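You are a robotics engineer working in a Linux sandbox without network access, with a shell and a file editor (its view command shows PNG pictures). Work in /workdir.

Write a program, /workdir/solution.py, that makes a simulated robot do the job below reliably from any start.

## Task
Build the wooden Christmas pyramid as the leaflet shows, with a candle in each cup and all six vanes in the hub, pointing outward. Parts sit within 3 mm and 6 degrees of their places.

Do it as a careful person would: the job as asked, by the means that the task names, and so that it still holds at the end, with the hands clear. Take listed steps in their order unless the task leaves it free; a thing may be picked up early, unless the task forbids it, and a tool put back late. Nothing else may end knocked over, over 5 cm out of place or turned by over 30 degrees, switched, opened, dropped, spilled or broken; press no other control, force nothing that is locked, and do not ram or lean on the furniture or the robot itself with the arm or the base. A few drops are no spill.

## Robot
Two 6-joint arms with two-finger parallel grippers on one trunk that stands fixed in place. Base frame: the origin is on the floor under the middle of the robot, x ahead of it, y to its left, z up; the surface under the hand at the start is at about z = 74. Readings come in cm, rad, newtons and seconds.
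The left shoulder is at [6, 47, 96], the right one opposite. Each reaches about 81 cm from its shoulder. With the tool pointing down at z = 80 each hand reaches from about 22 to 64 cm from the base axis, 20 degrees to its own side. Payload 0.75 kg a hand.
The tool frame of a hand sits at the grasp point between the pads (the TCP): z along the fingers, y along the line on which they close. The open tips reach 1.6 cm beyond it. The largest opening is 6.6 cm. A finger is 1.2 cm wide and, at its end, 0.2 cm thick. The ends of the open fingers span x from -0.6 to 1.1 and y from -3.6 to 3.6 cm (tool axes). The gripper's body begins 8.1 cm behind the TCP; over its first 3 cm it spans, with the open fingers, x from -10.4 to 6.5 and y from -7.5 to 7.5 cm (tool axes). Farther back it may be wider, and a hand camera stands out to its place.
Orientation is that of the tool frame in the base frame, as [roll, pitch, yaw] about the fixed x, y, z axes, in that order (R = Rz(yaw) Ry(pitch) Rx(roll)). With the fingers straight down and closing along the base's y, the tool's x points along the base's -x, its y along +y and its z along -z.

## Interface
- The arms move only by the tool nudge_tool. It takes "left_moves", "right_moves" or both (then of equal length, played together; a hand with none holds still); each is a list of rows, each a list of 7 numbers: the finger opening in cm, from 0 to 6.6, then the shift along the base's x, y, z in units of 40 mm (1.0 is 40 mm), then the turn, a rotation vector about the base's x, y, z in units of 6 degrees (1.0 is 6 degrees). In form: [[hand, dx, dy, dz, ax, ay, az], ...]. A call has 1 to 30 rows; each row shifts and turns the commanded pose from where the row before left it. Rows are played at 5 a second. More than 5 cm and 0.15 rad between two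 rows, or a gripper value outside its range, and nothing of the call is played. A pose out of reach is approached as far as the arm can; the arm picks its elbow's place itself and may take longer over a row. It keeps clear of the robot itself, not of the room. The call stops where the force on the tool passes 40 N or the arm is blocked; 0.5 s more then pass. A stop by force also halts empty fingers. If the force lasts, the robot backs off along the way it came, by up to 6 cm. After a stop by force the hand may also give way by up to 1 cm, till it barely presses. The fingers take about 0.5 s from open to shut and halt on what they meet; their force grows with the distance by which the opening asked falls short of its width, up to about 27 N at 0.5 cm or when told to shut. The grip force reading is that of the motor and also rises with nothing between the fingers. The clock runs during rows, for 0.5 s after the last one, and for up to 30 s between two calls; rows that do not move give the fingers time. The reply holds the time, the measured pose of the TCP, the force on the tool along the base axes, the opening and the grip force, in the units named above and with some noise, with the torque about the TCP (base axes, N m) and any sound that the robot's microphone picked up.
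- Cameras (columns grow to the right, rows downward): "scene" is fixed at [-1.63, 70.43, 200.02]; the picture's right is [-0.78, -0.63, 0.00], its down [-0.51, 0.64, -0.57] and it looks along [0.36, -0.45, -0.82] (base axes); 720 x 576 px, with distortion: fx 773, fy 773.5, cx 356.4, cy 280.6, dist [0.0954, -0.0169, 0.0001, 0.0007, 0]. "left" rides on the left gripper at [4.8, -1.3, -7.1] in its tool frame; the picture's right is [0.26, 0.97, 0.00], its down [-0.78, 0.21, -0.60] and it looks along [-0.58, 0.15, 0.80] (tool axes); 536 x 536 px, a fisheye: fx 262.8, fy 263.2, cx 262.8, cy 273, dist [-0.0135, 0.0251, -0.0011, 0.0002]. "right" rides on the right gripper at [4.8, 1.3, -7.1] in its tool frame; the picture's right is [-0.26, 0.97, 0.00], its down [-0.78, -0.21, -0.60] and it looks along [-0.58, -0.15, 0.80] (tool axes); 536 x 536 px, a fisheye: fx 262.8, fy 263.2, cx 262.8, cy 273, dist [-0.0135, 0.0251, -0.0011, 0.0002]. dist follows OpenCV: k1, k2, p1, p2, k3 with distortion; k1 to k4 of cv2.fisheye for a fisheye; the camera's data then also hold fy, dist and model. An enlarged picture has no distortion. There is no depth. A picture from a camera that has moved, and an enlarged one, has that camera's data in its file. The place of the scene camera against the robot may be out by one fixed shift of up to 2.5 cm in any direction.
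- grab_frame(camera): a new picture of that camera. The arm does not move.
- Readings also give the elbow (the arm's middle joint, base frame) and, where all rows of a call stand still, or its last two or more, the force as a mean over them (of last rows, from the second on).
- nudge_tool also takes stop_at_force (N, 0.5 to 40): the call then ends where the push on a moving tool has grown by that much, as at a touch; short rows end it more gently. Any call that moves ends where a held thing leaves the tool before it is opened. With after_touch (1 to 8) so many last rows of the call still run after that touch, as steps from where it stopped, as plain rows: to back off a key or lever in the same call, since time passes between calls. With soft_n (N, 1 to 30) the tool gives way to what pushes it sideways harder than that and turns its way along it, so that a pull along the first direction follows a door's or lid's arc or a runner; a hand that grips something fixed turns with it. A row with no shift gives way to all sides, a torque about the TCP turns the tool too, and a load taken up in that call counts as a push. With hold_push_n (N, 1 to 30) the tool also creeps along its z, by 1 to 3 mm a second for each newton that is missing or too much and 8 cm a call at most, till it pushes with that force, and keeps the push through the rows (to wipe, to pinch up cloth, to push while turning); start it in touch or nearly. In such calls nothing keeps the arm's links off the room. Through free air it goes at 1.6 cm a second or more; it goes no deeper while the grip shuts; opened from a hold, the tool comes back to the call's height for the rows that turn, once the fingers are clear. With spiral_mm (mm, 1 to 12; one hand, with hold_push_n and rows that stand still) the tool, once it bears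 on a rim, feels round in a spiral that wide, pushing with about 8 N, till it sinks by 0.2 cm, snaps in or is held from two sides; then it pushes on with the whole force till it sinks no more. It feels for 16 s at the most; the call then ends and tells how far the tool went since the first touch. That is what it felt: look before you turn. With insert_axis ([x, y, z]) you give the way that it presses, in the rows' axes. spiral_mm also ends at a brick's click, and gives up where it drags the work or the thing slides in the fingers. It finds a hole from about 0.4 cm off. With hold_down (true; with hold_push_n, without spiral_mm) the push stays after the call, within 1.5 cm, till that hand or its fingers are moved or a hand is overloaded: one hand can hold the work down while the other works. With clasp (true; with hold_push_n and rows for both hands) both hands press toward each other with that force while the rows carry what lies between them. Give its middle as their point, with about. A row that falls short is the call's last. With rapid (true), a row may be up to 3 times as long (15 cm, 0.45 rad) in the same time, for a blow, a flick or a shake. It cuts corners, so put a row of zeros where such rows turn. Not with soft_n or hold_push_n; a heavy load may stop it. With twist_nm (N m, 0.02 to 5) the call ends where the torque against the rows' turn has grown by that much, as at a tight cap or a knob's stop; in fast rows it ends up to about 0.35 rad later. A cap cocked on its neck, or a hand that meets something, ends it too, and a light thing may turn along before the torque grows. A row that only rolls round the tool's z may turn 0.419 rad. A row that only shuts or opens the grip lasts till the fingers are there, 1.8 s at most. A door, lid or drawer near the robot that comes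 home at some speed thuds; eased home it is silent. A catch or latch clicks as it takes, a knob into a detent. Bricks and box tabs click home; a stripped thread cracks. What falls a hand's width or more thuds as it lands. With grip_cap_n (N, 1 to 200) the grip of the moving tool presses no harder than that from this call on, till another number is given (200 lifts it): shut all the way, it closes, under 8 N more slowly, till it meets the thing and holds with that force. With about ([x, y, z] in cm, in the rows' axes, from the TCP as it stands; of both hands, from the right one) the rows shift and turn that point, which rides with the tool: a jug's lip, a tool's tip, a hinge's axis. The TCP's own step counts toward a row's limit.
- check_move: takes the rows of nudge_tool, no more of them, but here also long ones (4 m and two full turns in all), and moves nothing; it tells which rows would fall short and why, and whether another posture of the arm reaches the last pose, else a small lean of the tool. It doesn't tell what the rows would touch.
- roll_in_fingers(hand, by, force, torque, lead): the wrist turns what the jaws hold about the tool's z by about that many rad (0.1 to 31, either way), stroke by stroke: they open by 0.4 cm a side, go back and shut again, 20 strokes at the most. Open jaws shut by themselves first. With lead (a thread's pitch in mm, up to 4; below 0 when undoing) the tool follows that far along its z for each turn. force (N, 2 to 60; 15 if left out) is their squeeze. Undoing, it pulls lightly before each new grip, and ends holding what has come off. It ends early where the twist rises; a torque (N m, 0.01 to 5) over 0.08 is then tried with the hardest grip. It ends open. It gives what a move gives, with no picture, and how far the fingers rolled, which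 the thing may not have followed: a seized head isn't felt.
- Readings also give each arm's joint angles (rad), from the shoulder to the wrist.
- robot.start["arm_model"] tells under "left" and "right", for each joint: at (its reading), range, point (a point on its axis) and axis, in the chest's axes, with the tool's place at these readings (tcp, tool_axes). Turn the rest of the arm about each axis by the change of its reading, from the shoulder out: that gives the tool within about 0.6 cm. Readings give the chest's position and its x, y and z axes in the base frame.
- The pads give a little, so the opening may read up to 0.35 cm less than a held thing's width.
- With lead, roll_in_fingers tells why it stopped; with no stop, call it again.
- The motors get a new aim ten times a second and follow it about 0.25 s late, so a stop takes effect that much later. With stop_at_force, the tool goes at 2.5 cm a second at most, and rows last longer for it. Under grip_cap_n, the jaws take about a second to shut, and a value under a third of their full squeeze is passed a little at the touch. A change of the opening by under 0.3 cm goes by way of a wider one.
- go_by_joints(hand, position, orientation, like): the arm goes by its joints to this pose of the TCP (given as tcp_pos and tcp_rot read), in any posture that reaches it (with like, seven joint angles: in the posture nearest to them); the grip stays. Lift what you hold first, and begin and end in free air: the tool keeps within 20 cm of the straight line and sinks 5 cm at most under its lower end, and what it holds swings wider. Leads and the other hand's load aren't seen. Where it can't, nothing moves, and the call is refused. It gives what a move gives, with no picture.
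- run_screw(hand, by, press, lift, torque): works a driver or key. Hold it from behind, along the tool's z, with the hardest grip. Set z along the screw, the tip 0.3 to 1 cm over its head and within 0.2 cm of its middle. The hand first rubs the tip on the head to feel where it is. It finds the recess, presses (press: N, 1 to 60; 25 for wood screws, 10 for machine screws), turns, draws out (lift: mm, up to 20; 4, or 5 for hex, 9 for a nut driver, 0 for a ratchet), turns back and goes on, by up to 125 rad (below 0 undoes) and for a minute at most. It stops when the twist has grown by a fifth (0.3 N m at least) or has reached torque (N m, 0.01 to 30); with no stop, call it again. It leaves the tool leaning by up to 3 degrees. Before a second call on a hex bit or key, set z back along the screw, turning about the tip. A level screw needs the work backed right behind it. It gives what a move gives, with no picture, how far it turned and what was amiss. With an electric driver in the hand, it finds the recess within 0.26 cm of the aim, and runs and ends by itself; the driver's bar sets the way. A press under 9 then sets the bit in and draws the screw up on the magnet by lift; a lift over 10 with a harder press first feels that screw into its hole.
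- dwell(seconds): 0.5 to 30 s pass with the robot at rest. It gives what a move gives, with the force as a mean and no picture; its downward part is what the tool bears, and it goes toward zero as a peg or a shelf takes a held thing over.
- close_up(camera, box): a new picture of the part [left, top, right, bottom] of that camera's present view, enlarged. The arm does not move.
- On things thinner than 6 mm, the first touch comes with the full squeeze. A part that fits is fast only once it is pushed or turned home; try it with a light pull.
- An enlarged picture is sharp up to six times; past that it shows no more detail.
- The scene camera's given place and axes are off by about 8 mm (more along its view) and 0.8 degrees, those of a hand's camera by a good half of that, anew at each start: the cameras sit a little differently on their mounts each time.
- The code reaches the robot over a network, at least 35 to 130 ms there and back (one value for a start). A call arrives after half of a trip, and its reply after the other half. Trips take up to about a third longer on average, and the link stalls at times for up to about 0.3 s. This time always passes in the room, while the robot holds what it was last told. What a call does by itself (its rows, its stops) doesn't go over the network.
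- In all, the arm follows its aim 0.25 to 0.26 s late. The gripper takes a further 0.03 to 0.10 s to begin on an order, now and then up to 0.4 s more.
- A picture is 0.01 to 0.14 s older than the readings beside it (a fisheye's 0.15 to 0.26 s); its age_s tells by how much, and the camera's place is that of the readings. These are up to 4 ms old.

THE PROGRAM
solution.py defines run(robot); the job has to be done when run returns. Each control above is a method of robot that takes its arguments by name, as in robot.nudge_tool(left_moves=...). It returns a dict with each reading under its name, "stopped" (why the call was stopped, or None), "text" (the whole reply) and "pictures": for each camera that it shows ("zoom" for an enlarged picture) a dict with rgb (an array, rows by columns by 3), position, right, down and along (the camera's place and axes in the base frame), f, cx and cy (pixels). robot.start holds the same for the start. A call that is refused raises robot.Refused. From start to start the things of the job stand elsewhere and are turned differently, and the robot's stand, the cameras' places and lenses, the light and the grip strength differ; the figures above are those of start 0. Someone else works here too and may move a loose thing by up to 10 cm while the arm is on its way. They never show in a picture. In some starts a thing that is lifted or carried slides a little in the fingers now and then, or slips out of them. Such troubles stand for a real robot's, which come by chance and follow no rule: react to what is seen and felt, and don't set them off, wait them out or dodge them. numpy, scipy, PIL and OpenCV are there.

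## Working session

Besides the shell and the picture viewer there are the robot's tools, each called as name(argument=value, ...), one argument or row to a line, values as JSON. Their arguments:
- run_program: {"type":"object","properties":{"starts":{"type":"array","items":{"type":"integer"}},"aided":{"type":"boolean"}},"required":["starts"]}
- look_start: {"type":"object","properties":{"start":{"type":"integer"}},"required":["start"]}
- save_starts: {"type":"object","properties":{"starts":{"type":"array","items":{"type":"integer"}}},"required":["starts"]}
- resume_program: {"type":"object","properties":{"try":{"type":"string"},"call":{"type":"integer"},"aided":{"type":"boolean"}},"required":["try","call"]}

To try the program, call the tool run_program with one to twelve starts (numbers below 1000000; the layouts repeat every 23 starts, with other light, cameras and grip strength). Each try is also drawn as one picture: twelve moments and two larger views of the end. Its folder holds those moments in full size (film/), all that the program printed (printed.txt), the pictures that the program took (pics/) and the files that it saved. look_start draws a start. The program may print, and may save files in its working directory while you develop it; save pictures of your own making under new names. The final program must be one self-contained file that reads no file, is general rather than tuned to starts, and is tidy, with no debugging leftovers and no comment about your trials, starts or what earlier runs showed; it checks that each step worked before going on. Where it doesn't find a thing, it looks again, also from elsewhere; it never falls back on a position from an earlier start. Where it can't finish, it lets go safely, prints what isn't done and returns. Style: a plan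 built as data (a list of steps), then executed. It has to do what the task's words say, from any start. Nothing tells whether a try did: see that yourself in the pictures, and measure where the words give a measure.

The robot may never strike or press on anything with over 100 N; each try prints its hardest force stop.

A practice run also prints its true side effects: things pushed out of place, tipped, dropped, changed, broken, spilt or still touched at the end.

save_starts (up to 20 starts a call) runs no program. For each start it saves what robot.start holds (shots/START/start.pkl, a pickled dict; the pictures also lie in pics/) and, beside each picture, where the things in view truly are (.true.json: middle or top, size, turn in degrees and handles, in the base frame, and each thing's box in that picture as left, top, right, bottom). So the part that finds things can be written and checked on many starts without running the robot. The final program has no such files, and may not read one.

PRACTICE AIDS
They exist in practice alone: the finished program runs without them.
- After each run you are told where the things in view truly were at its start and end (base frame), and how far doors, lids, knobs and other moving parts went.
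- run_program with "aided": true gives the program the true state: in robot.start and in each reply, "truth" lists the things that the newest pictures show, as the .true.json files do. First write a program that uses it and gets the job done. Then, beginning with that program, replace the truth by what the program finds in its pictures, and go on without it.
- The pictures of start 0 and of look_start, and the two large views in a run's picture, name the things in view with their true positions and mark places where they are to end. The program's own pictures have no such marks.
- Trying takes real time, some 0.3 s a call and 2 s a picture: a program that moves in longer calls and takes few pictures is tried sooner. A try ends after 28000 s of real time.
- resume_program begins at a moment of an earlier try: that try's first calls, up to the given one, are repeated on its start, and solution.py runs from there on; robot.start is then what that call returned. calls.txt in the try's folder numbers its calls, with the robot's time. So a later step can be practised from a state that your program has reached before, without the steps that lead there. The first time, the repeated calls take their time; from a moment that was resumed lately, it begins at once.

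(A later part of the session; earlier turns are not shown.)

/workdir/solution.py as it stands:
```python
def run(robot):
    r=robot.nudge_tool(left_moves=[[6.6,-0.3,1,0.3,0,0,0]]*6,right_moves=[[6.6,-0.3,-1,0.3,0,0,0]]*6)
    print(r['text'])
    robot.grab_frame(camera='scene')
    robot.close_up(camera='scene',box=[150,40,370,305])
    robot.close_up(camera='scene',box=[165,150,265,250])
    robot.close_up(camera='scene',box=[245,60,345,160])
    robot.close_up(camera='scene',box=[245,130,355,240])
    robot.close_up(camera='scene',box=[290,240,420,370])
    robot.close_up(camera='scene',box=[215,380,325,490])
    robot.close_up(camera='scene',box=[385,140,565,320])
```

View /workdir/runs/004_start0/film.png

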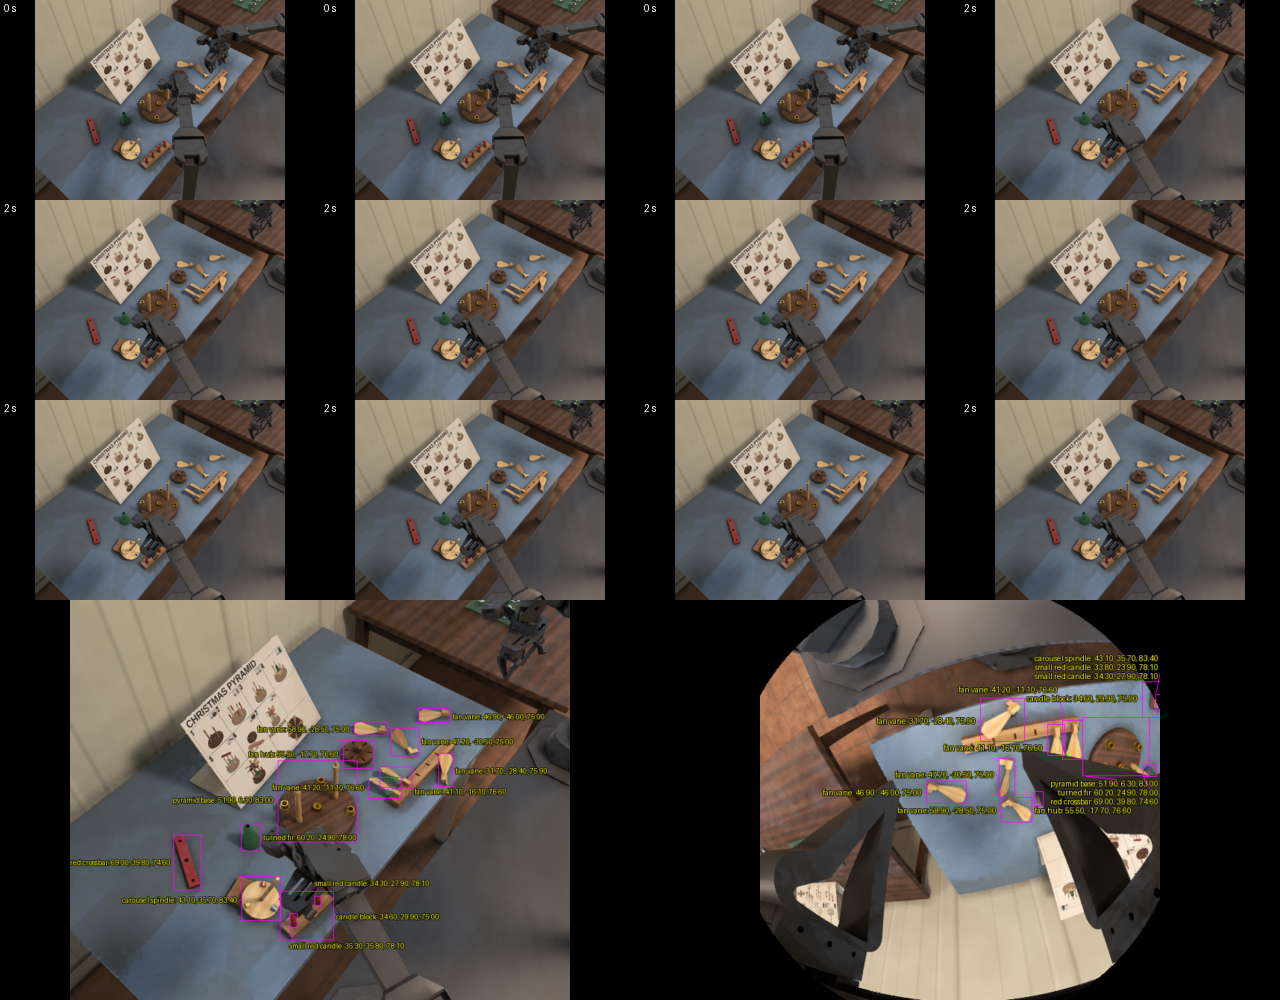

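View /workdir/runs/004_start0/pics/003_zoom.png

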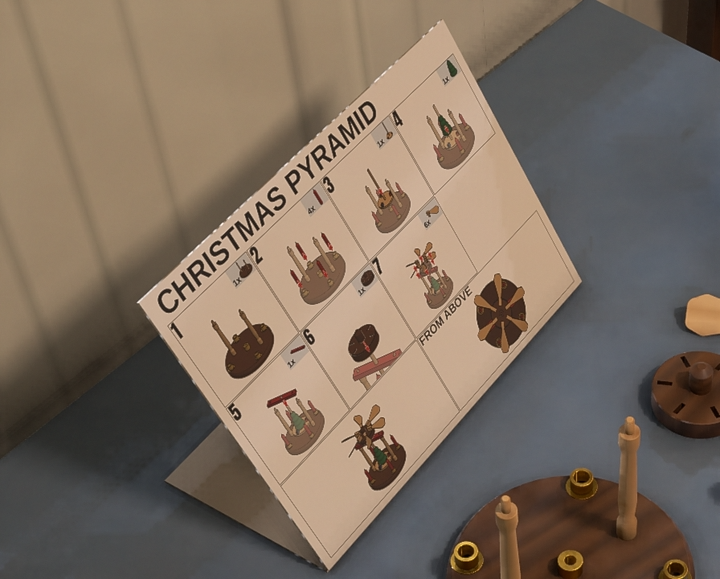

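```bash
cd /workdir; cat runs/004_start0/pics/003_zoom.json; cat > mont.py <<'E'
import sys
from PIL import Image
out=sys.argv[1]; cols=int(sys.argv[2]); sz=int(sys.argv[3]); fs=sys.argv[4:]
ims=[Image.open(f).convert('RGB') for f in fs]
print([i.size for i in ims])
ims=[i.resize((int(i.width*sz/max(i.size)),int(i.height*sz/max(i.size))),Image.LANCZOS) for i in ims]
h=max(i.height for i in ims)
rows=(len(ims)+cols-1)//cols
M=Image.new('RGB',(cols*sz,rows*h))
for k,i in enumerate(ims): M.paste(i,((k%cols)*sz,(k//cols)*h))
M.save(out)
E
python3 mont.py m.png 3 560 runs/004_start0/pics/00[4-9]_zoom.png; python3 -c "
import numpy,scipy,cv2,PIL;print(numpy.__version__,scipy.__version__,cv2.__version__,PIL.__version__)"; python3 -c "help('modules')" 2>/dev/null | tr -s ' \n' ' ' | head -c 3000; which gcc cc g++
```

```text
{"position": [-1.63, 70.43, 200.02], "right": [-0.7783, -0.6279, 0.0], "down": [-0.5142, 0.6375, -0.5737], "along": [0.3602, -0.4465, -0.819], "f": 1702.5, "cx": 570.8, "cy": 524.8, "age_s": 0.099}[(720, 579), (720, 579), (720, 579), (720, 579), (720, 579), (720, 579)]
2.3.5 1.16.1 4.12.0 12.3.0
 Please wait a moment while I gather a list of all available modules... OpenGL _statistics fileinput reprlib PIL _string fnmatch resource __future__ _strptime fractions rlcompleter __hello__ _struct fsspec robot_link __phello__ _suggestions ftplib runpy _abc _symtable functools sched _aix_support _sysconfig gc scipy _android_support _sysconfigdata__linux_x86_64-linux-gnu genericpath secrets _apple_support _testbuffer getopt select _ast _testcapi getpass selectors _asyncio _testclinic gettext shelve _bisect _testclinic_limited glfw shlex _blake2 _testexternalinspection glob shutil _bz2 _testimportmultiple graphlib signal _codecs _testinternalcapi grp site _codecs_cn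 _testlimitedcapi gzip smtplib _codecs_hk _testmultiphase hashlib socket _codecs_iso2022 _testsinglephase heapq socketserver _codecs_jp _thread hmac solution _codecs_kr _threading_local html sqlite3 _codecs_tw _tokenize http sre_compile _collections _tracemalloc idlelib sre_constants _collections_abc _typing imaplib sre_parse _colorize _uuid importlib ssl _compat_pickle _warnings importlib_resources stat _compression _weakref inspect statistics _contextvars _weakrefset io string _csv _xxtestfuzz ipaddress stringprep _ctypes _zoneinfo itertools struct _ctypes_test abc json subprocess _curses absl keyword symtable _curses_panel antigravity lay sys _datetime argparse linecache sysconfig _dbm array locale syslog _decimal ast logging tabnanny _elementtree asyncio lzma tarfile _functools atexit mailbox tempfile _gdbm base64 marshal termios _hashlib bdb math test _heapq binascii mimetypes textwrap _imp bisect mmap this _interpchannels builtins modulefinder threading _interpqueues bz2 mont time _interpreters cProfile mujoco timeit _io calendar multiprocessing tkinter _ios_support cmath netrc token _json cmd ntpath tokenize _locale code nturl2path tomllib _lsprof codecs numbers trace _lzma codeop numpy traceback _markupbase collections opcode tracemalloc _md5 colorsys operator tty _multibytecodec compileall optparse turtle _multiprocessing concurrent os turtledemo _opcode configparser pathlib types _opcode_metadata contextlib pdb typing _operator contextvars pickle typing_extensions _osx_support copy pickletools unicodedata _pickle copyreg pkgutil unittest _posixshmem csv platform urllib _posixsubprocess ctypes plistlib uuid _py_abc curses poplib venv _pydatetime cv2 posix warnings _pydecimal dataclasses posixpath wave _pyio datetime pprint weakref _pylong dbm profile webbrowser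 _pyrepl decimal pstats wsgiref _queue difflib pty xml _random dis pwd xmlrpc _sha1 doctest py_compile xxlimited _sha2 email pyclbr xxlimited_35 _sha3 encodings pydoc xxsubtype _signal ensurepip pydoc_data zipapp _sitebuiltins enum pyexpat zipfile _socket errno queue zipimport _sqlite3 etils quopri zipp _sre faulthandler random zlib _ssl fcntl re zoneinfo _stat filecmp readline Enter any module name to get more help. Or, type "modules spam" to search for modules whose name or summary contain the string "spam". which: no gcc in (/usr/local/sbin:/usr/local/bin:/usr/sbin:/usr/bin:/sbin:/bin)
which: no cc in (/usr/local/sbin:/usr/local/bin:/usr/sbin:/usr/bin:/sbin:/bin)
which: no g++ in (/usr/local/sbin:/usr/local/bin:/usr/sbin:/usr/bin:/sbin:/bin)
```

View /workdir/m.png

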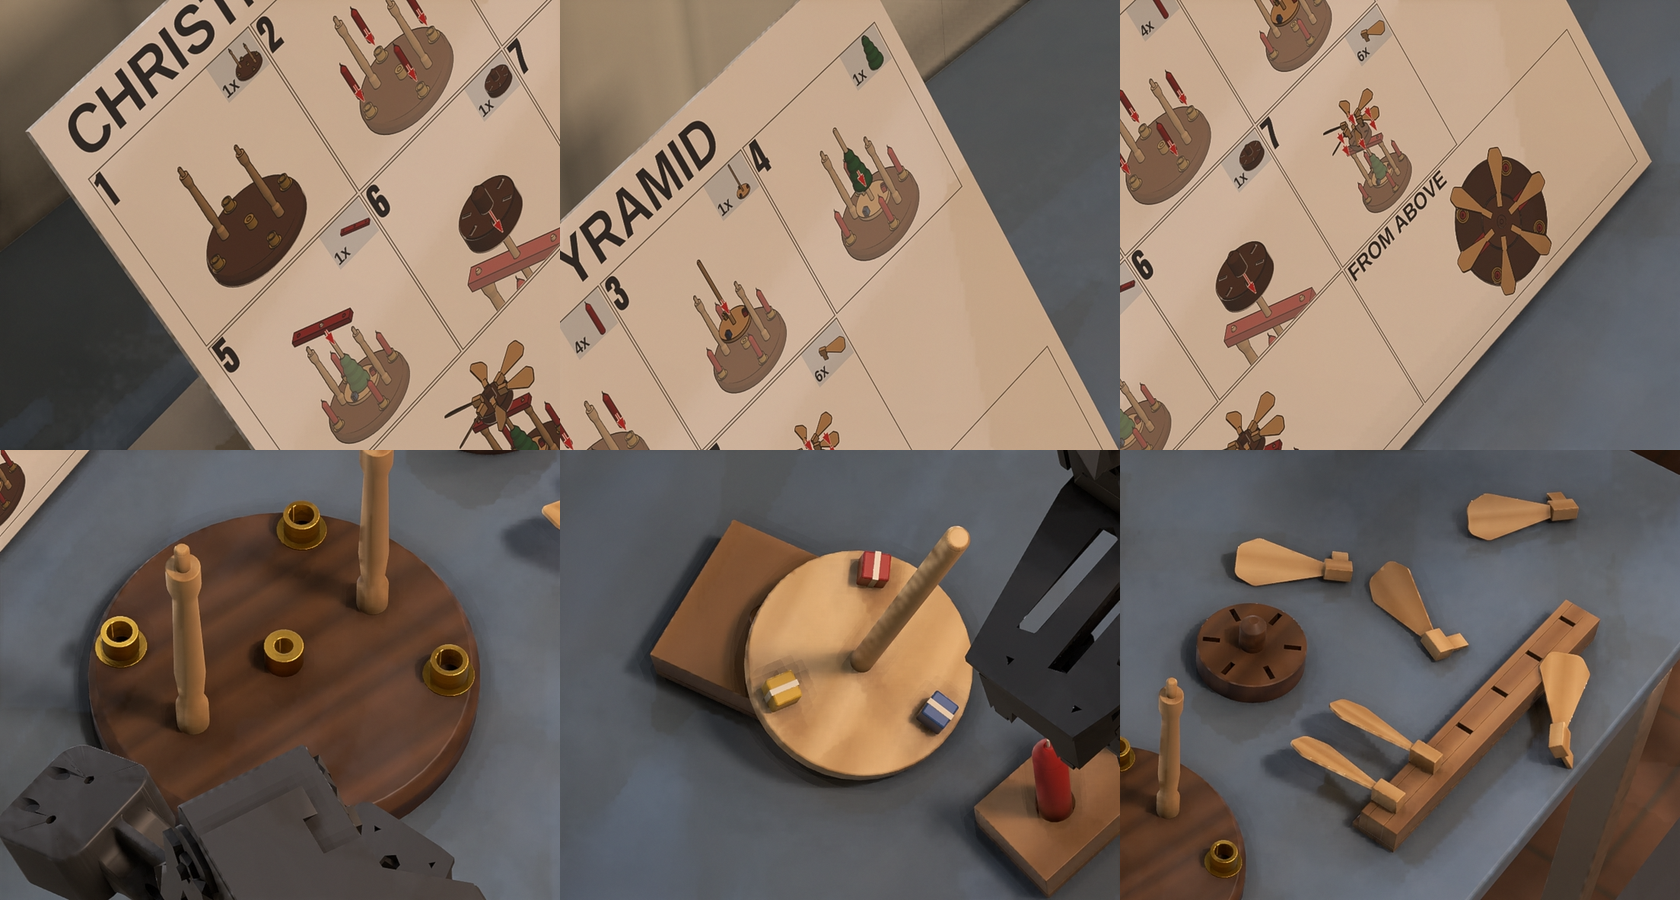

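```bash
cd /workdir; python3 - <<'E'
import pickle
from PIL import Image
for part,rng in enumerate([range(1,13),range(13,25)]):
    M=Image.new('RGB',(4*500,3*400))
    for k,s in enumerate(rng):
        d=pickle.load(open(f'shots/{s}/start.pkl','rb'))
        M.paste(Image.fromarray(d['pictures']['scene']['rgb']).resize((500,400),Image.LANCZOS),((k%4)*500,(k//4)*400))
        p=d['pictures']['scene']; print(s,p['position'],p['along'],p['f'],d['left_tcp_pos'],d['right_tcp_pos'],d['chest position'])
    M.save(f'm{part}.jpg',quality=90)
E
```

```text
1 [ 10.87  79.98 200.7 ] [ 0.2819 -0.4608 -0.8415] 773.0 [35.34, 22.36, 101.13] [28.31, -5.22, 104.72] [0.0, 0.0, 95.99]
2 [ -89.83 -108.38  216.97] [ 0.6116  0.5355 -0.5825] 773.0 [34.32, 23.9, 99.03] [34.9, -4.35, 101.02] [-0.01, 0.01, 95.99]
3 [ 11.84 -82.54 156.35] [ 0.2392  0.6554 -0.7164] 538.0 [37.59, 18.22, 100.63] [34.91, -68.7, 98.67] [-0.0, -0.0, 96.0]
4 [ 10.57 -83.58 141.25] [ 0.2446  0.7215 -0.6478] 564.7 [41.9, 29.4, 103.21] [34.37, -7.64, 100.09] [-0.01, 0.0, 96.0]
5 [-56.36 -76.05 203.01] [ 0.5776  0.439  -0.6883] 773.0 [32.36, 14.33, 103.89] [33.14, -11.98, 103.99] [-0.01, 0.01, 95.99]
6 [-14.44 -29.1  160.73] [ 0.4401  0.4241 -0.7915] 567.0 [37.13, 34.2, 108.69] [35.0, -2.58, 95.82] [0.01, 0.0, 96.0]
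7 [-10.12  83.19 229.2 ] [ 0.3226 -0.4487 -0.8334] 773.0 [31.54, 16.1, 105.05] [32.15, -14.63, 102.22] [0.01, 0.01, 96.02]
8 [ -9.54 -78.02 191.31] [ 0.2889  0.5219 -0.8026] 773.0 [34.4, 7.63, 99.94] [30.56, -17.81, 108.98] [0.0, -0.02, 96.01]
9 [  3.76 -79.52 190.07] [ 0.2726  0.562  -0.7809] 772.5 [32.63, 13.73, 104.87] [37.82, -17.59, 99.88] [0.02, -0.01, 96.01]
10 [ 34.68 -71.83 143.63] [ 0.0454  0.7342 -0.6774] 563.3 [35.41, 22.17, 102.5] [27.81, -7.75, 105.66] [0.0, -0.0, 95.99]
11 [ 14.34 -82.1  141.72] [ 0.3329  0.7    -0.6319] 630.3 [33.52, 11.25, 104.28] [31.82, -15.33, 104.07] [0.01, -0.01, 96.01]
12 [ -16.25 -111.56  218.59] [ 0.3032  0.5803 -0.7558] 773.0 [41.57, 23.99, 98.48] [33.75, -9.96, 102.62] [-0.02, -0.01, 96.0]
13 [  -1.84 -156.48  178.69] [ 0.2504  0.7992 -0.5465] 773.0 [34.78, 5.68, 100.54] [41.74, -28.84, 104.91] [-0.01, 0.0, 96.01]
14 [ -3.19 -75.66 199.98] [ 0.2477  0.5335 -0.8087] 649.2 [31.73, 32.83, 105.42] [34.64, -6.25, 100.6] [-0.01, -0.01, 96.0]
15 [  17.44 -107.71  159.61] [ 0.1902  0.7966 -0.5739] 773.0 [26.1, 12.63, 106.86] [32.55, -13.63, 101.27] [-0.0, -0.0, 95.99]
16 [-28.16 -72.86 178.13] [ 0.4652  0.5552 -0.6895] 773.0 [32.25, 14.54, 103.32] [27.89, -7.43, 108.52] [0.01, -0.0, 96.01]
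17 [  9.03  50.2  160.58] [ 0.4053 -0.4131 -0.8155] 725.4 [37.07, 19.21, 99.83] [27.47, -8.89, 108.06] [-0.01, -0.01, 96.01]
18 [  8.52  67.1  194.34] [ 0.2737 -0.5137 -0.8132] 773.0 [34.75, 6.34, 102.07] [40.91, -22.8, 99.42] [-0.0, -0.01, 96.01]
19 [ 29.    73.72 150.93] [ 0.2963 -0.6422 -0.7069] 747.7 [31.71, 15.77, 102.03] [31.6, -15.87, 108.46] [0.0, 0.01, 96.0]
20 [ 23.48  73.12 154.27] [ 0.2425 -0.655  -0.7156] 630.0 [31.72, 15.64, 102.64] [33.13, -12.25, 104.94] [0.02, -0.01, 96.01]
21 [ -35.35 -124.17  200.83] [ 0.4006  0.6281 -0.6671] 773.0 [33.28, 11.81, 100.61] [31.55, -16.03, 107.65] [-0.02, -0.01, 95.99]
22 [ 40.82 -62.35 175.93] [-0.0256  0.5167 -0.8558] 499.5 [31.84, 15.47, 106.1] [32.52, -13.66, 98.8] [0.01, -0.0, 96.01]
23 [ -15.78 -113.35  219.25] [ 0.2927  0.6003 -0.7443] 773.0 [36.82, 19.6, 101.6] [27.46, -8.87, 108.26] [0.02, -0.0, 96.0]
24 [ 14.18 -73.37 147.11] [ 0.2413  0.7194 -0.6514] 628.2 [38.37, 33.48, 98.6] [28.17, -6.01, 108.37] [-0.01, -0.0, 96.0]
```

View /workdir/m0.jpg

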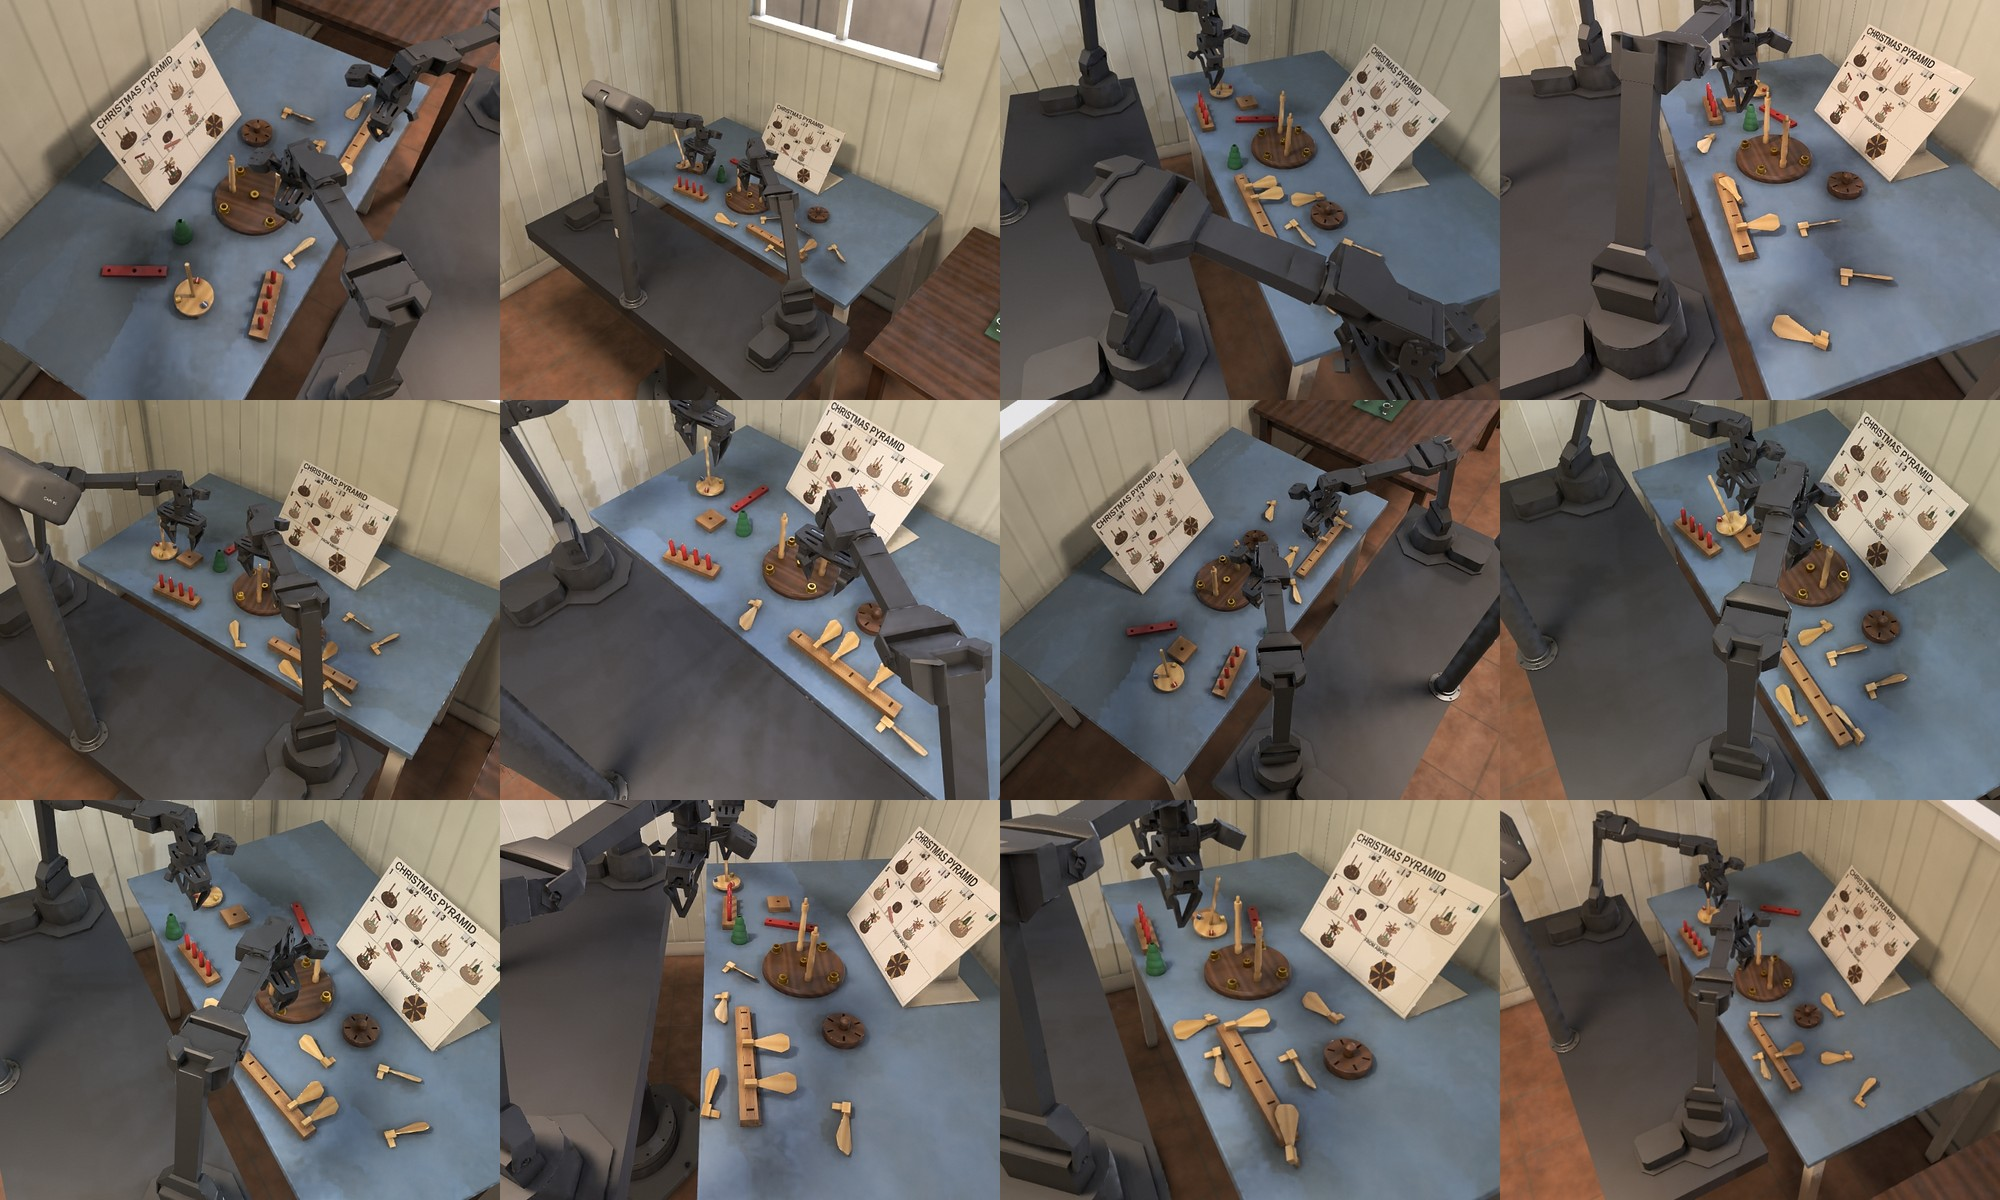

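View /workdir/m1.jpg

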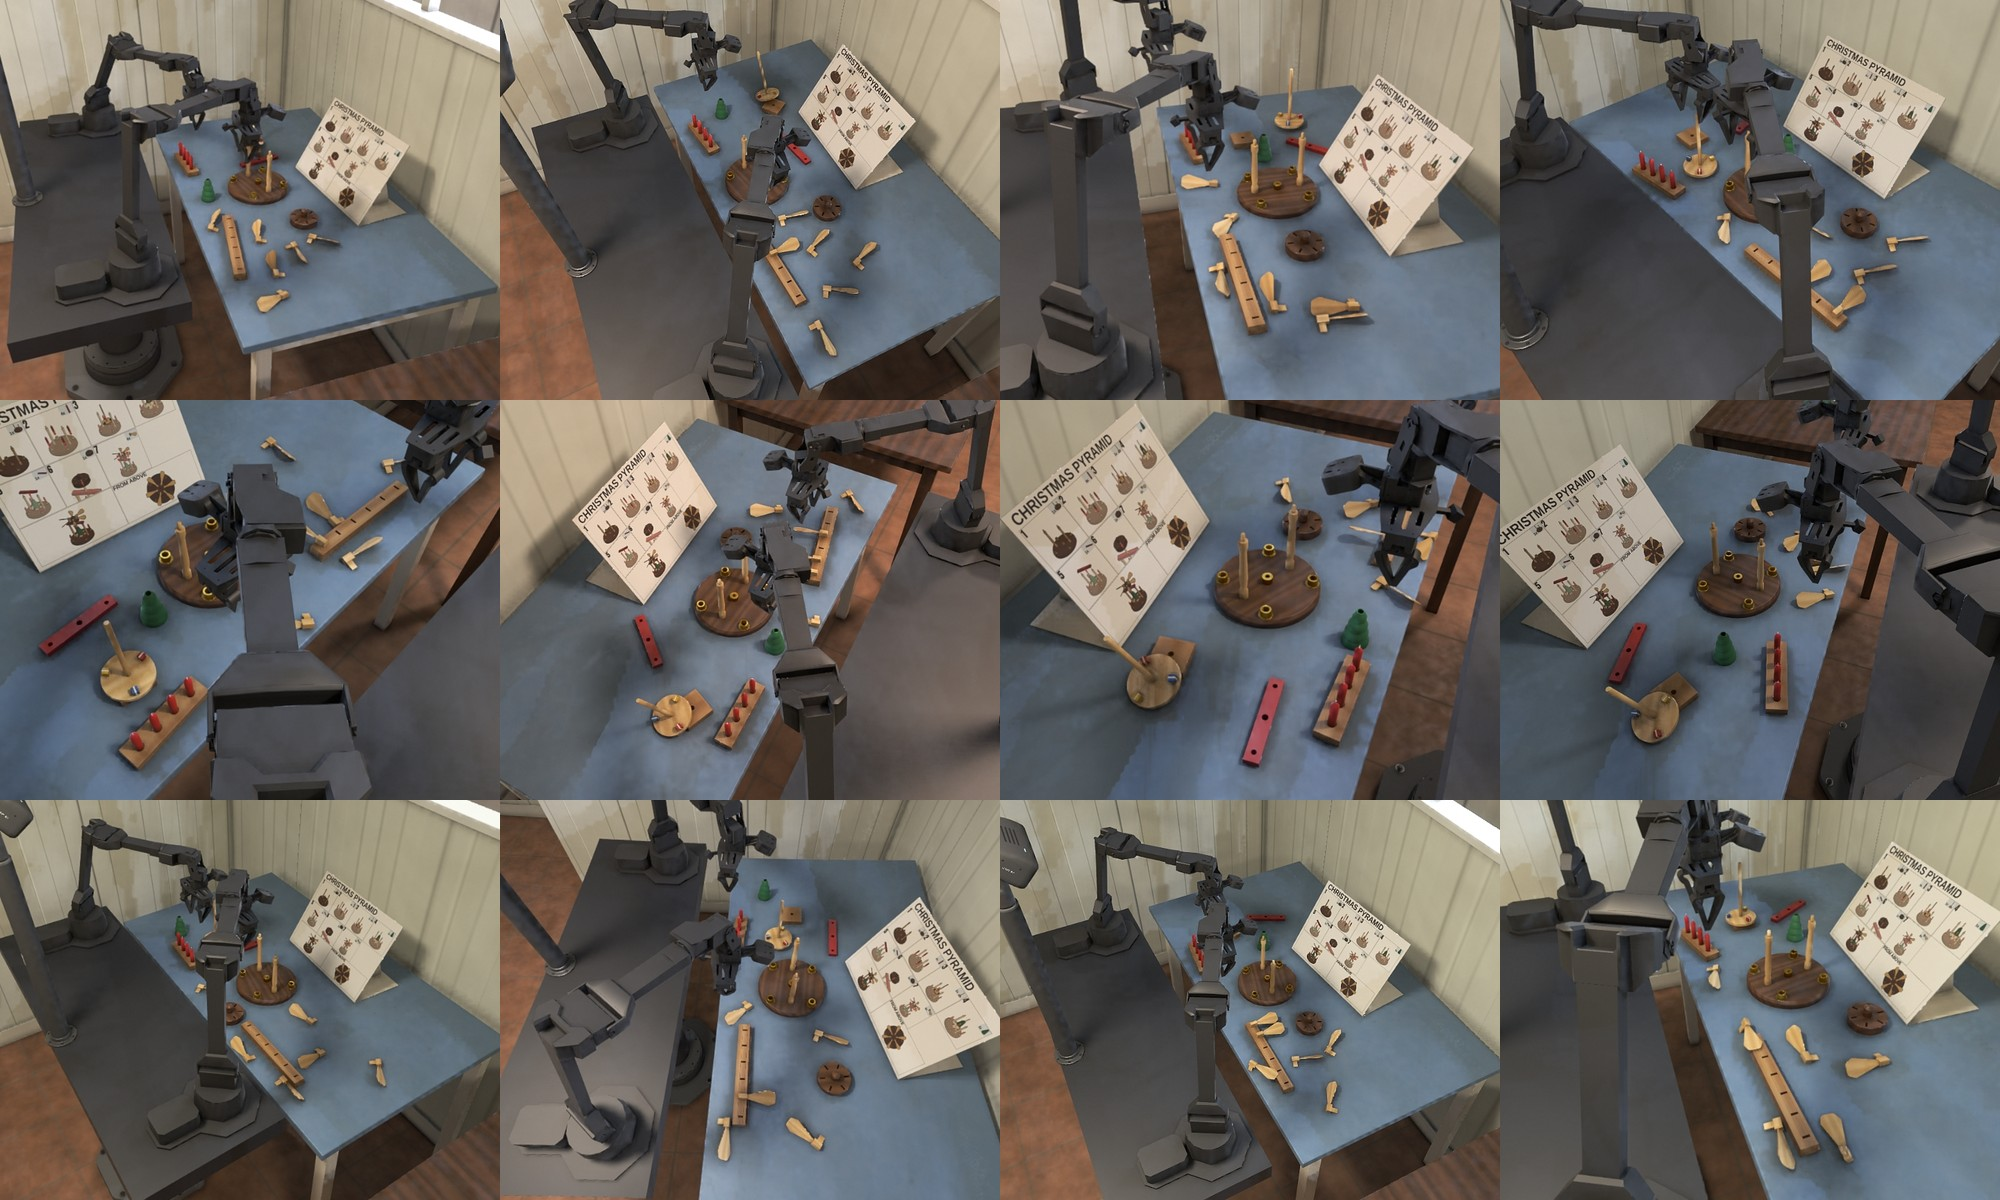

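```bash
mkdir -p /workdir/dev && cd /workdir && cat > dev/kin0.py <<'E'
import numpy as np, time, pickle, os
from scipy.spatial.transform import Rotation as Rot
SG={'left':-1,'right':1}
def rv(v): return Rot.from_rotvec(v).as_matrix()
def lg(R): return Rot.from_matrix(R).as_rotvec()
def Rz(a): return rv([0,0,a])
def Ry(a): return rv([0,a,0])
def Rx(a): return rv([a,0,0])
def TT(R,p):
    T=np.eye(4);T[:3,:3]=R;T[:3,3]=p;return T
L1,L2,L3,BEND=30.585,30.0,19.97,0.196
def fk(h,q):
    s=SG[h];A=Rz(s*q[0]);p=np.array([6,-47*s,96.])
    p=p+A@Ry(q[1]+BEND)@[0,0,L1];B=A@Ry(q[1]+q[2]);p=p+B@[0,0,L2]
    R=B@Rz(s*q[3])@Ry(q[4])@Rz(s*q[5]);return TT(R,p+R[:,2]*L3)
def ik(h,T):
    s=SG[h];w=T[:3,3]-L3*T[:3,2]-[6,-47*s,96.];a=np.arctan2(w[1],w[0]);r=np.hypot(*w[:2]);d=np.linalg.norm(w)
    c=(d*d-L1*L1-L2*L2)/(2*L1*L2)
    if c>0.98: return None
    e=np.arccos(c);u=np.arctan2(r,w[2])-np.arctan2(L2*np.sin(e),L1+L2*c)
    M=(Rz(a)@Ry(u+e)).T@T[:3,:3]
    q=np.array([s*a,u-BEND,e+BEND,s*np.arctan2(M[1,2],M[0,2]),np.arccos(M[2,2]),s*np.arctan2(M[2,1],-M[2,0])])
    if q[1]>1.2 or abs(q[3])>2.95 or abs(q[5])>2.95 or q[4]>2.15 or q[4]<0.15: return None
    return q
def pose(r,h): return TT(Rot.from_euler('xyz',r[h+'_tcp_rot']).as_matrix(),r[h+'_tcp_pos'])
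def joints(r,h): return np.delete(r[h+'_joint angles'],2)
class Arm:
    def __init__(s,robot,h):
        s.r=robot;s.h=h;s.last=robot.start;s.cmd=pose(s.last,h);s.g=6.6
    def rows(s,Ts,g=None,**kw):
        if g is not None: s.g=g
        rows=[]
        for T in Ts:
            rows.append([s.g,*((T[:3,3]-s.cmd[:3,3])/4),*(lg(T[:3,:3]@s.cmd[:3,:3].T)/np.radians(6))]);s.cmd=T.copy()
        rows=[[float(x) for x in r] for r in rows]
        for i in range(0,len(rows),30):
            s.last=s.r.nudge_tool(**{s.h+'_moves':rows[i:i+30]},**kw)
            if s.last['stopped']: print('STOP',s.last['text'])
        return s.last
    def line(s,T,step=2.5,n=None,**kw):
        d=T[:3,3]-s.cmd[:3,3];w=lg(T[:3,:3]@s.cmd[:3,:3].T)
        n=n or int(max(np.linalg.norm(d)/step,np.linalg.norm(w)/0.13))+1
        return s.rows([TT(rv(w*k/n)@s.cmd[:3,:3],s.cmd[:3,3]+d*k/n) for k in range(1,n+1)],**kw)
    def jmove(s,T,**kw):
        q0=ik(s.h,s.cmd);q1=ik(s.h,T);n=1
        while True:
            Ts=[fk(s.h,q0+(q1-q0)*k/n) for k in range(n+1)]
            if all(np.linalg.norm(a[:3,3]-b[:3,3])<4 and np.linalg.norm(lg(a[:3,:3]@b[:3,:3].T))<0.14 for a,b in zip(Ts,Ts[1:])): break
            n+=1
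        return s.rows(Ts[1:],**kw)
    @property
    def T(s): return pose(s.last,s.h)
def camT(h):
    s=SG[h];r=np.array([-0.26*s,0.97,0]);a=np.array([-0.58,-0.15*s,0.8]);a/=np.linalg.norm(a);r-=a*(a@r);r/=np.linalg.norm(r)
    return TT(np.c_[r,np.cross(a,r),a],[4.8,1.3*s,-7.1])
def proj(p,X):
    c=(np.atleast_2d(X)-p['position'])@np.c_[p['right'],p['down'],p['along']]
    if p.get('model')=='fisheye':
        r=np.hypot(c[:,0],c[:,1]);t=np.arctan2(r,c[:,2]);k=p['dist'];u=c[:,:2]*(t*(1+k[0]*t**2+k[1]*t**4+k[2]*t**6+k[3]*t**8)/r)[:,None]
    else:
        u=c[:,:2]/c[:,2:]
        if 'dist' in p: r2=(u*u).sum(1,keepdims=True);u=u*(1+p['dist'][0]*r2+p['dist'][1]*r2*r2)
    return u*[p['f'],p.get('fy',p['f'])]+[p['cx'],p['cy']]
np.set_printoptions(precision=3,suppress=True,linewidth=200)
E
cat dev/kin0.py - > solution.py <<'E'
def run(robot):
    print(os.getcwd(),time.time(),robot.start.get('truth',[None])[:1],list(robot.start))
    a=Arm(robot,'left')
    print('fk',fk('left',joints(a.last,'left'))[:3,3],a.T[:3,3],ik('left',a.T),joints(a.last,'left'))
    def rep(tag):
        print(tag,'t',a.last['t'],'cmd',a.cmd[:3,3],'pos',a.T[:3,3],'dq mrad',np.round(1000*(joints(a.last,'left')-ik('left',a.cmd))),'F',a.last['left_force'],round(time.time()%1000,1))
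    T=TT(Rz(-0.6)@Ry(np.radians(135)),[50,15,104])
    r=robot.go_by_joints(hand='left',position=list(T[:3,3]),orientation=list(Rot.from_matrix(T[:3,:3]).as_euler('xyz')),like=list(np.insert(ik('left',T),2,0)))
    print(r['text'],list(r),list(r['pictures']));a.last=r;a.cmd=T.copy();rep('go')
    a.line(T);rep('zero');print(list(a.last['pictures']))
    a.line(T,n=10);rep('zero10')
    for ax in range(3):
        for sg,n in ((1,8),(-1,10)):
            for k in range(n):
                T[ax,3]+=0.1*sg;a.line(T);rep(f'{ax} {sg}')
    r=robot.close_up(camera='left',box=[100,100,200,200]);print(r['text'],{k:(v if k!='rgb' else v.shape) for k,v in r['pictures']['zoom'].items()},list(r))
    r=robot.grab_frame(camera='left');print({k:(v if k!='rgb' else v.shape) for k,v in r['pictures']['left'].items()},time.time())
E
```

```text
(no output)
```

run_program(
  starts=[0],
  aided=true,
)

```text
start 0: the program ran to its end; ended at 46 s after 59 calls; force stops 0; side effects: none; picture: runs/005_start0/film.png
truly, at the start (base frame, cm): pyramid base middle [51.9, 6.3, 83.0], turned -102.0 degrees; small red candle middle [35.3, 35.8, 78.1], turned -97.0 degrees; small red candle middle [34.8, 31.8, 78.1], turned -97.0 degrees; small red candle middle [34.3, 27.9, 78.1], turned -97.0 degrees; small red candle middle [33.8, 23.9, 78.1], turned -97.0 degrees; carousel spindle middle [43.1, 35.7, 83.4], turned -73.0 degrees; turned fir middle [60.2, 24.9, 78.0], turned -69.0 degrees; red crossbar middle [69.0, 39.8, 74.6], turned 152.0 degrees; fan hub middle [55.5, -17.7, 76.6], turned -89.0 degrees; fan vane middle [41.2, -11.1, 76.6], turned -2.0 degrees; fan vane middle [41.1, -16.1, 76.6], turned -2.0 degrees; fan vane middle [58.9, -28.5,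 75.0], turned 35.0 degrees; fan vane middle [31.7, -28.4, 75.9], turned -62.0 degrees; fan vane middle [47.2, -30.5, 75.0], turned -23.0 degrees; fan vane middle [46.9, -46.0, 75.0], turned 50.0 degrees; candle block middle [34.6, 29.9, 75.0], turned -97.0 degrees
truly, at the end (base frame, cm): pyramid base middle [51.9, 6.3, 83.0], turned -102.0 degrees; small red candle middle [35.3, 35.8, 78.1], turned -97.0 degrees; small red candle middle [34.8, 31.8, 78.1], turned -97.0 degrees; small red candle middle [34.3, 27.9, 78.1], turned -97.0 degrees; small red candle middle [33.8, 23.9, 78.1], turned -97.0 degrees; carousel spindle middle [43.1, 35.7, 83.4], turned -73.0 degrees; turned fir middle [60.2, 24.9, 78.0], turned -69.0 degrees; red crossbar middle [69.0, 39.8, 74.6], turned 152.0 degrees; fan hub middle [55.5, -17.7, 76.6], turned -89.0 degrees; fan vane middle [41.2, -11.1, 76.6], turned -2.0 degrees; fan vane middle [41.1, -16.1, 76.6], turned -2.0 degrees; fan vane middle [58.9, -28.5, 75.0], turned 35.0 degrees; fan vane middle [31.7, -28.4, 75.9], turned -62.0 degrees; fan vane middle [47.2, -30.5, 75.0], turned -23.0 degrees; fan vane middle [46.9, -46.0, 75.0], turned 50.0 degrees; vane block middle [36.6, -23.5, 75.3], turned -92.0 degrees
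02.93] dq mrad [-4. 13. 18.  3.  2. -7.] F [-2.5, 3.3, -2.1] 189.0
2 1 t 36.1 cmd [ 49.8  14.8 104.5] pos [ 49.71  15.13 103.02] dq mrad [-4. 13. 17.  3.  4. -6.] F [-3.4, 2.8, -1.8] 189.3
2 1 t 36.9 cmd [ 49.8  14.8 104.6] pos [ 49.68  15.11 103.05] dq mrad [-4. 14. 18.  2.  4. -4.] F [-2.6, 2.6, -2.4] 189.6
2 1 t 37.7 cmd [ 49.8  14.8 104.7] pos [ 49.64  15.12 103.03] dq mrad [-4. 15. 19.  2.  2. -4.] F [-3.4, 1.8, -2.5] 190.2
2 1 t 38.4 cmd [ 49.8  14.8 104.8] pos [ 49.68  15.09 103.21] dq mrad [-4. 15. 16.  2.  3. -3.] F [-2.8, 3.3, -2.4] 190.5
2 -1 t 39.2 cmd [ 49.8  14.8 104.7] pos [ 49.71  15.07 103.27] dq mrad [-4. 15. 12.  2.  7. -4.] F [-2.3, 1.4, -0.5] 190.9
2 -1 t 39.9 cmd [ 49.8  14.8 104.6] pos [ 49.73  15.06 103.29] dq mrad [-4. 14.  9.  2. 10. -4.] F [-2.5, 2.2, -0.4] 191.2
2 -1 t 40.7 cmd [ 49.8  14.8 104.5] pos [ 49.79  15.01 103.4 ] dq mrad [-4. 13.  7.  1.  7. -4.] F [0.1, 0.5, 1.4] 191.5
2 -1 t 41.5 cmd [ 49.8  14.8 104.4] pos [ 49.79  15.01 103.39] dq mrad [-4. 13.  4.  1. 10. -5.] F [0.3, -0.3, 1.3] 191.8
2 -1 t 42.2 cmd [ 49.8  14.8 104.3] pos [ 49.83  14.96 103.44] dq mrad [-4. 14.  2.  1.  8. -5.] F [0.3, -1.0, 1.5] 192.1
2 -1 t 43.0 cmd [ 49.8  14.8 104.2] pos [ 49.87  14.92 103.45] dq mrad [-4. 13.  1.  1.  8. -5.] F [0.8, -0.2, 1.3] 192.8
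2 -1 t 43.7 cmd [ 49.8  14.8 104.1] pos [ 49.85  14.94 103.33] dq mrad [-4. 13.  2.  2.  5. -6.] F [0.8, -0.5, 2.3] 193.1
2 -1 t 44.5 cmd [ 49.8  14.8 104. ] pos [ 49.82  14.93 103.19] dq mrad [-4. 12.  3.  2.  5. -6.] F [0.7, -0.1, 1.4] 193.4
2 -1 t 45.2 cmd [ 49.8  14.8 103.9] pos [ 49.81  14.97 103.05] dq mrad [-4. 11.  6.  1.  5. -4.] F [1.8, 0.6, 3.1] 193.7
2 -1 t 46.0 cmd [ 49.8  14.8 103.8] pos [ 49.78  14.99 102.98] dq mrad [-4. 10.  5.  2.  7. -5.] F [0.5, -1.3, 2.3] 194.0
3.27 times; it has an f, cx and cy of its own {'position': array([ 42.08,  18.61, 104.8 ]), 'right': array([ 0.392,  0.903, -0.175]), 'down': array([0.236, 0.085, 0.968]), 'along': array([ 0.889, -0.42 , -0.18 ]), 'f': 859.2, 'cx': 745.8, 'cy': 785.8, 'age_s': 0.178, 'rgb': (536, 536, 3)} ['stopped', 'text', '3.27 times; it has an f, cx and cy of its own', 'truth', 'pictures']
{'position': array([ 42.08,  18.61, 104.8 ]), 'right': array([ 0.392,  0.903, -0.175]), 'down': array([0.236, 0.085, 0.968]), 'along': array([ 0.889, -0.42 , -0.18 ]), 'f': 262.8, 'cx': 262.8, 'cy': 273.0, 'fy': 263.2, 'dist': array([-0.013,  0.025, -0.001,  0.   ]), 'model': 'fisheye', 'age_s': 0.182, 'rgb': (536, 536, 3)} 1797944196.4212172
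```

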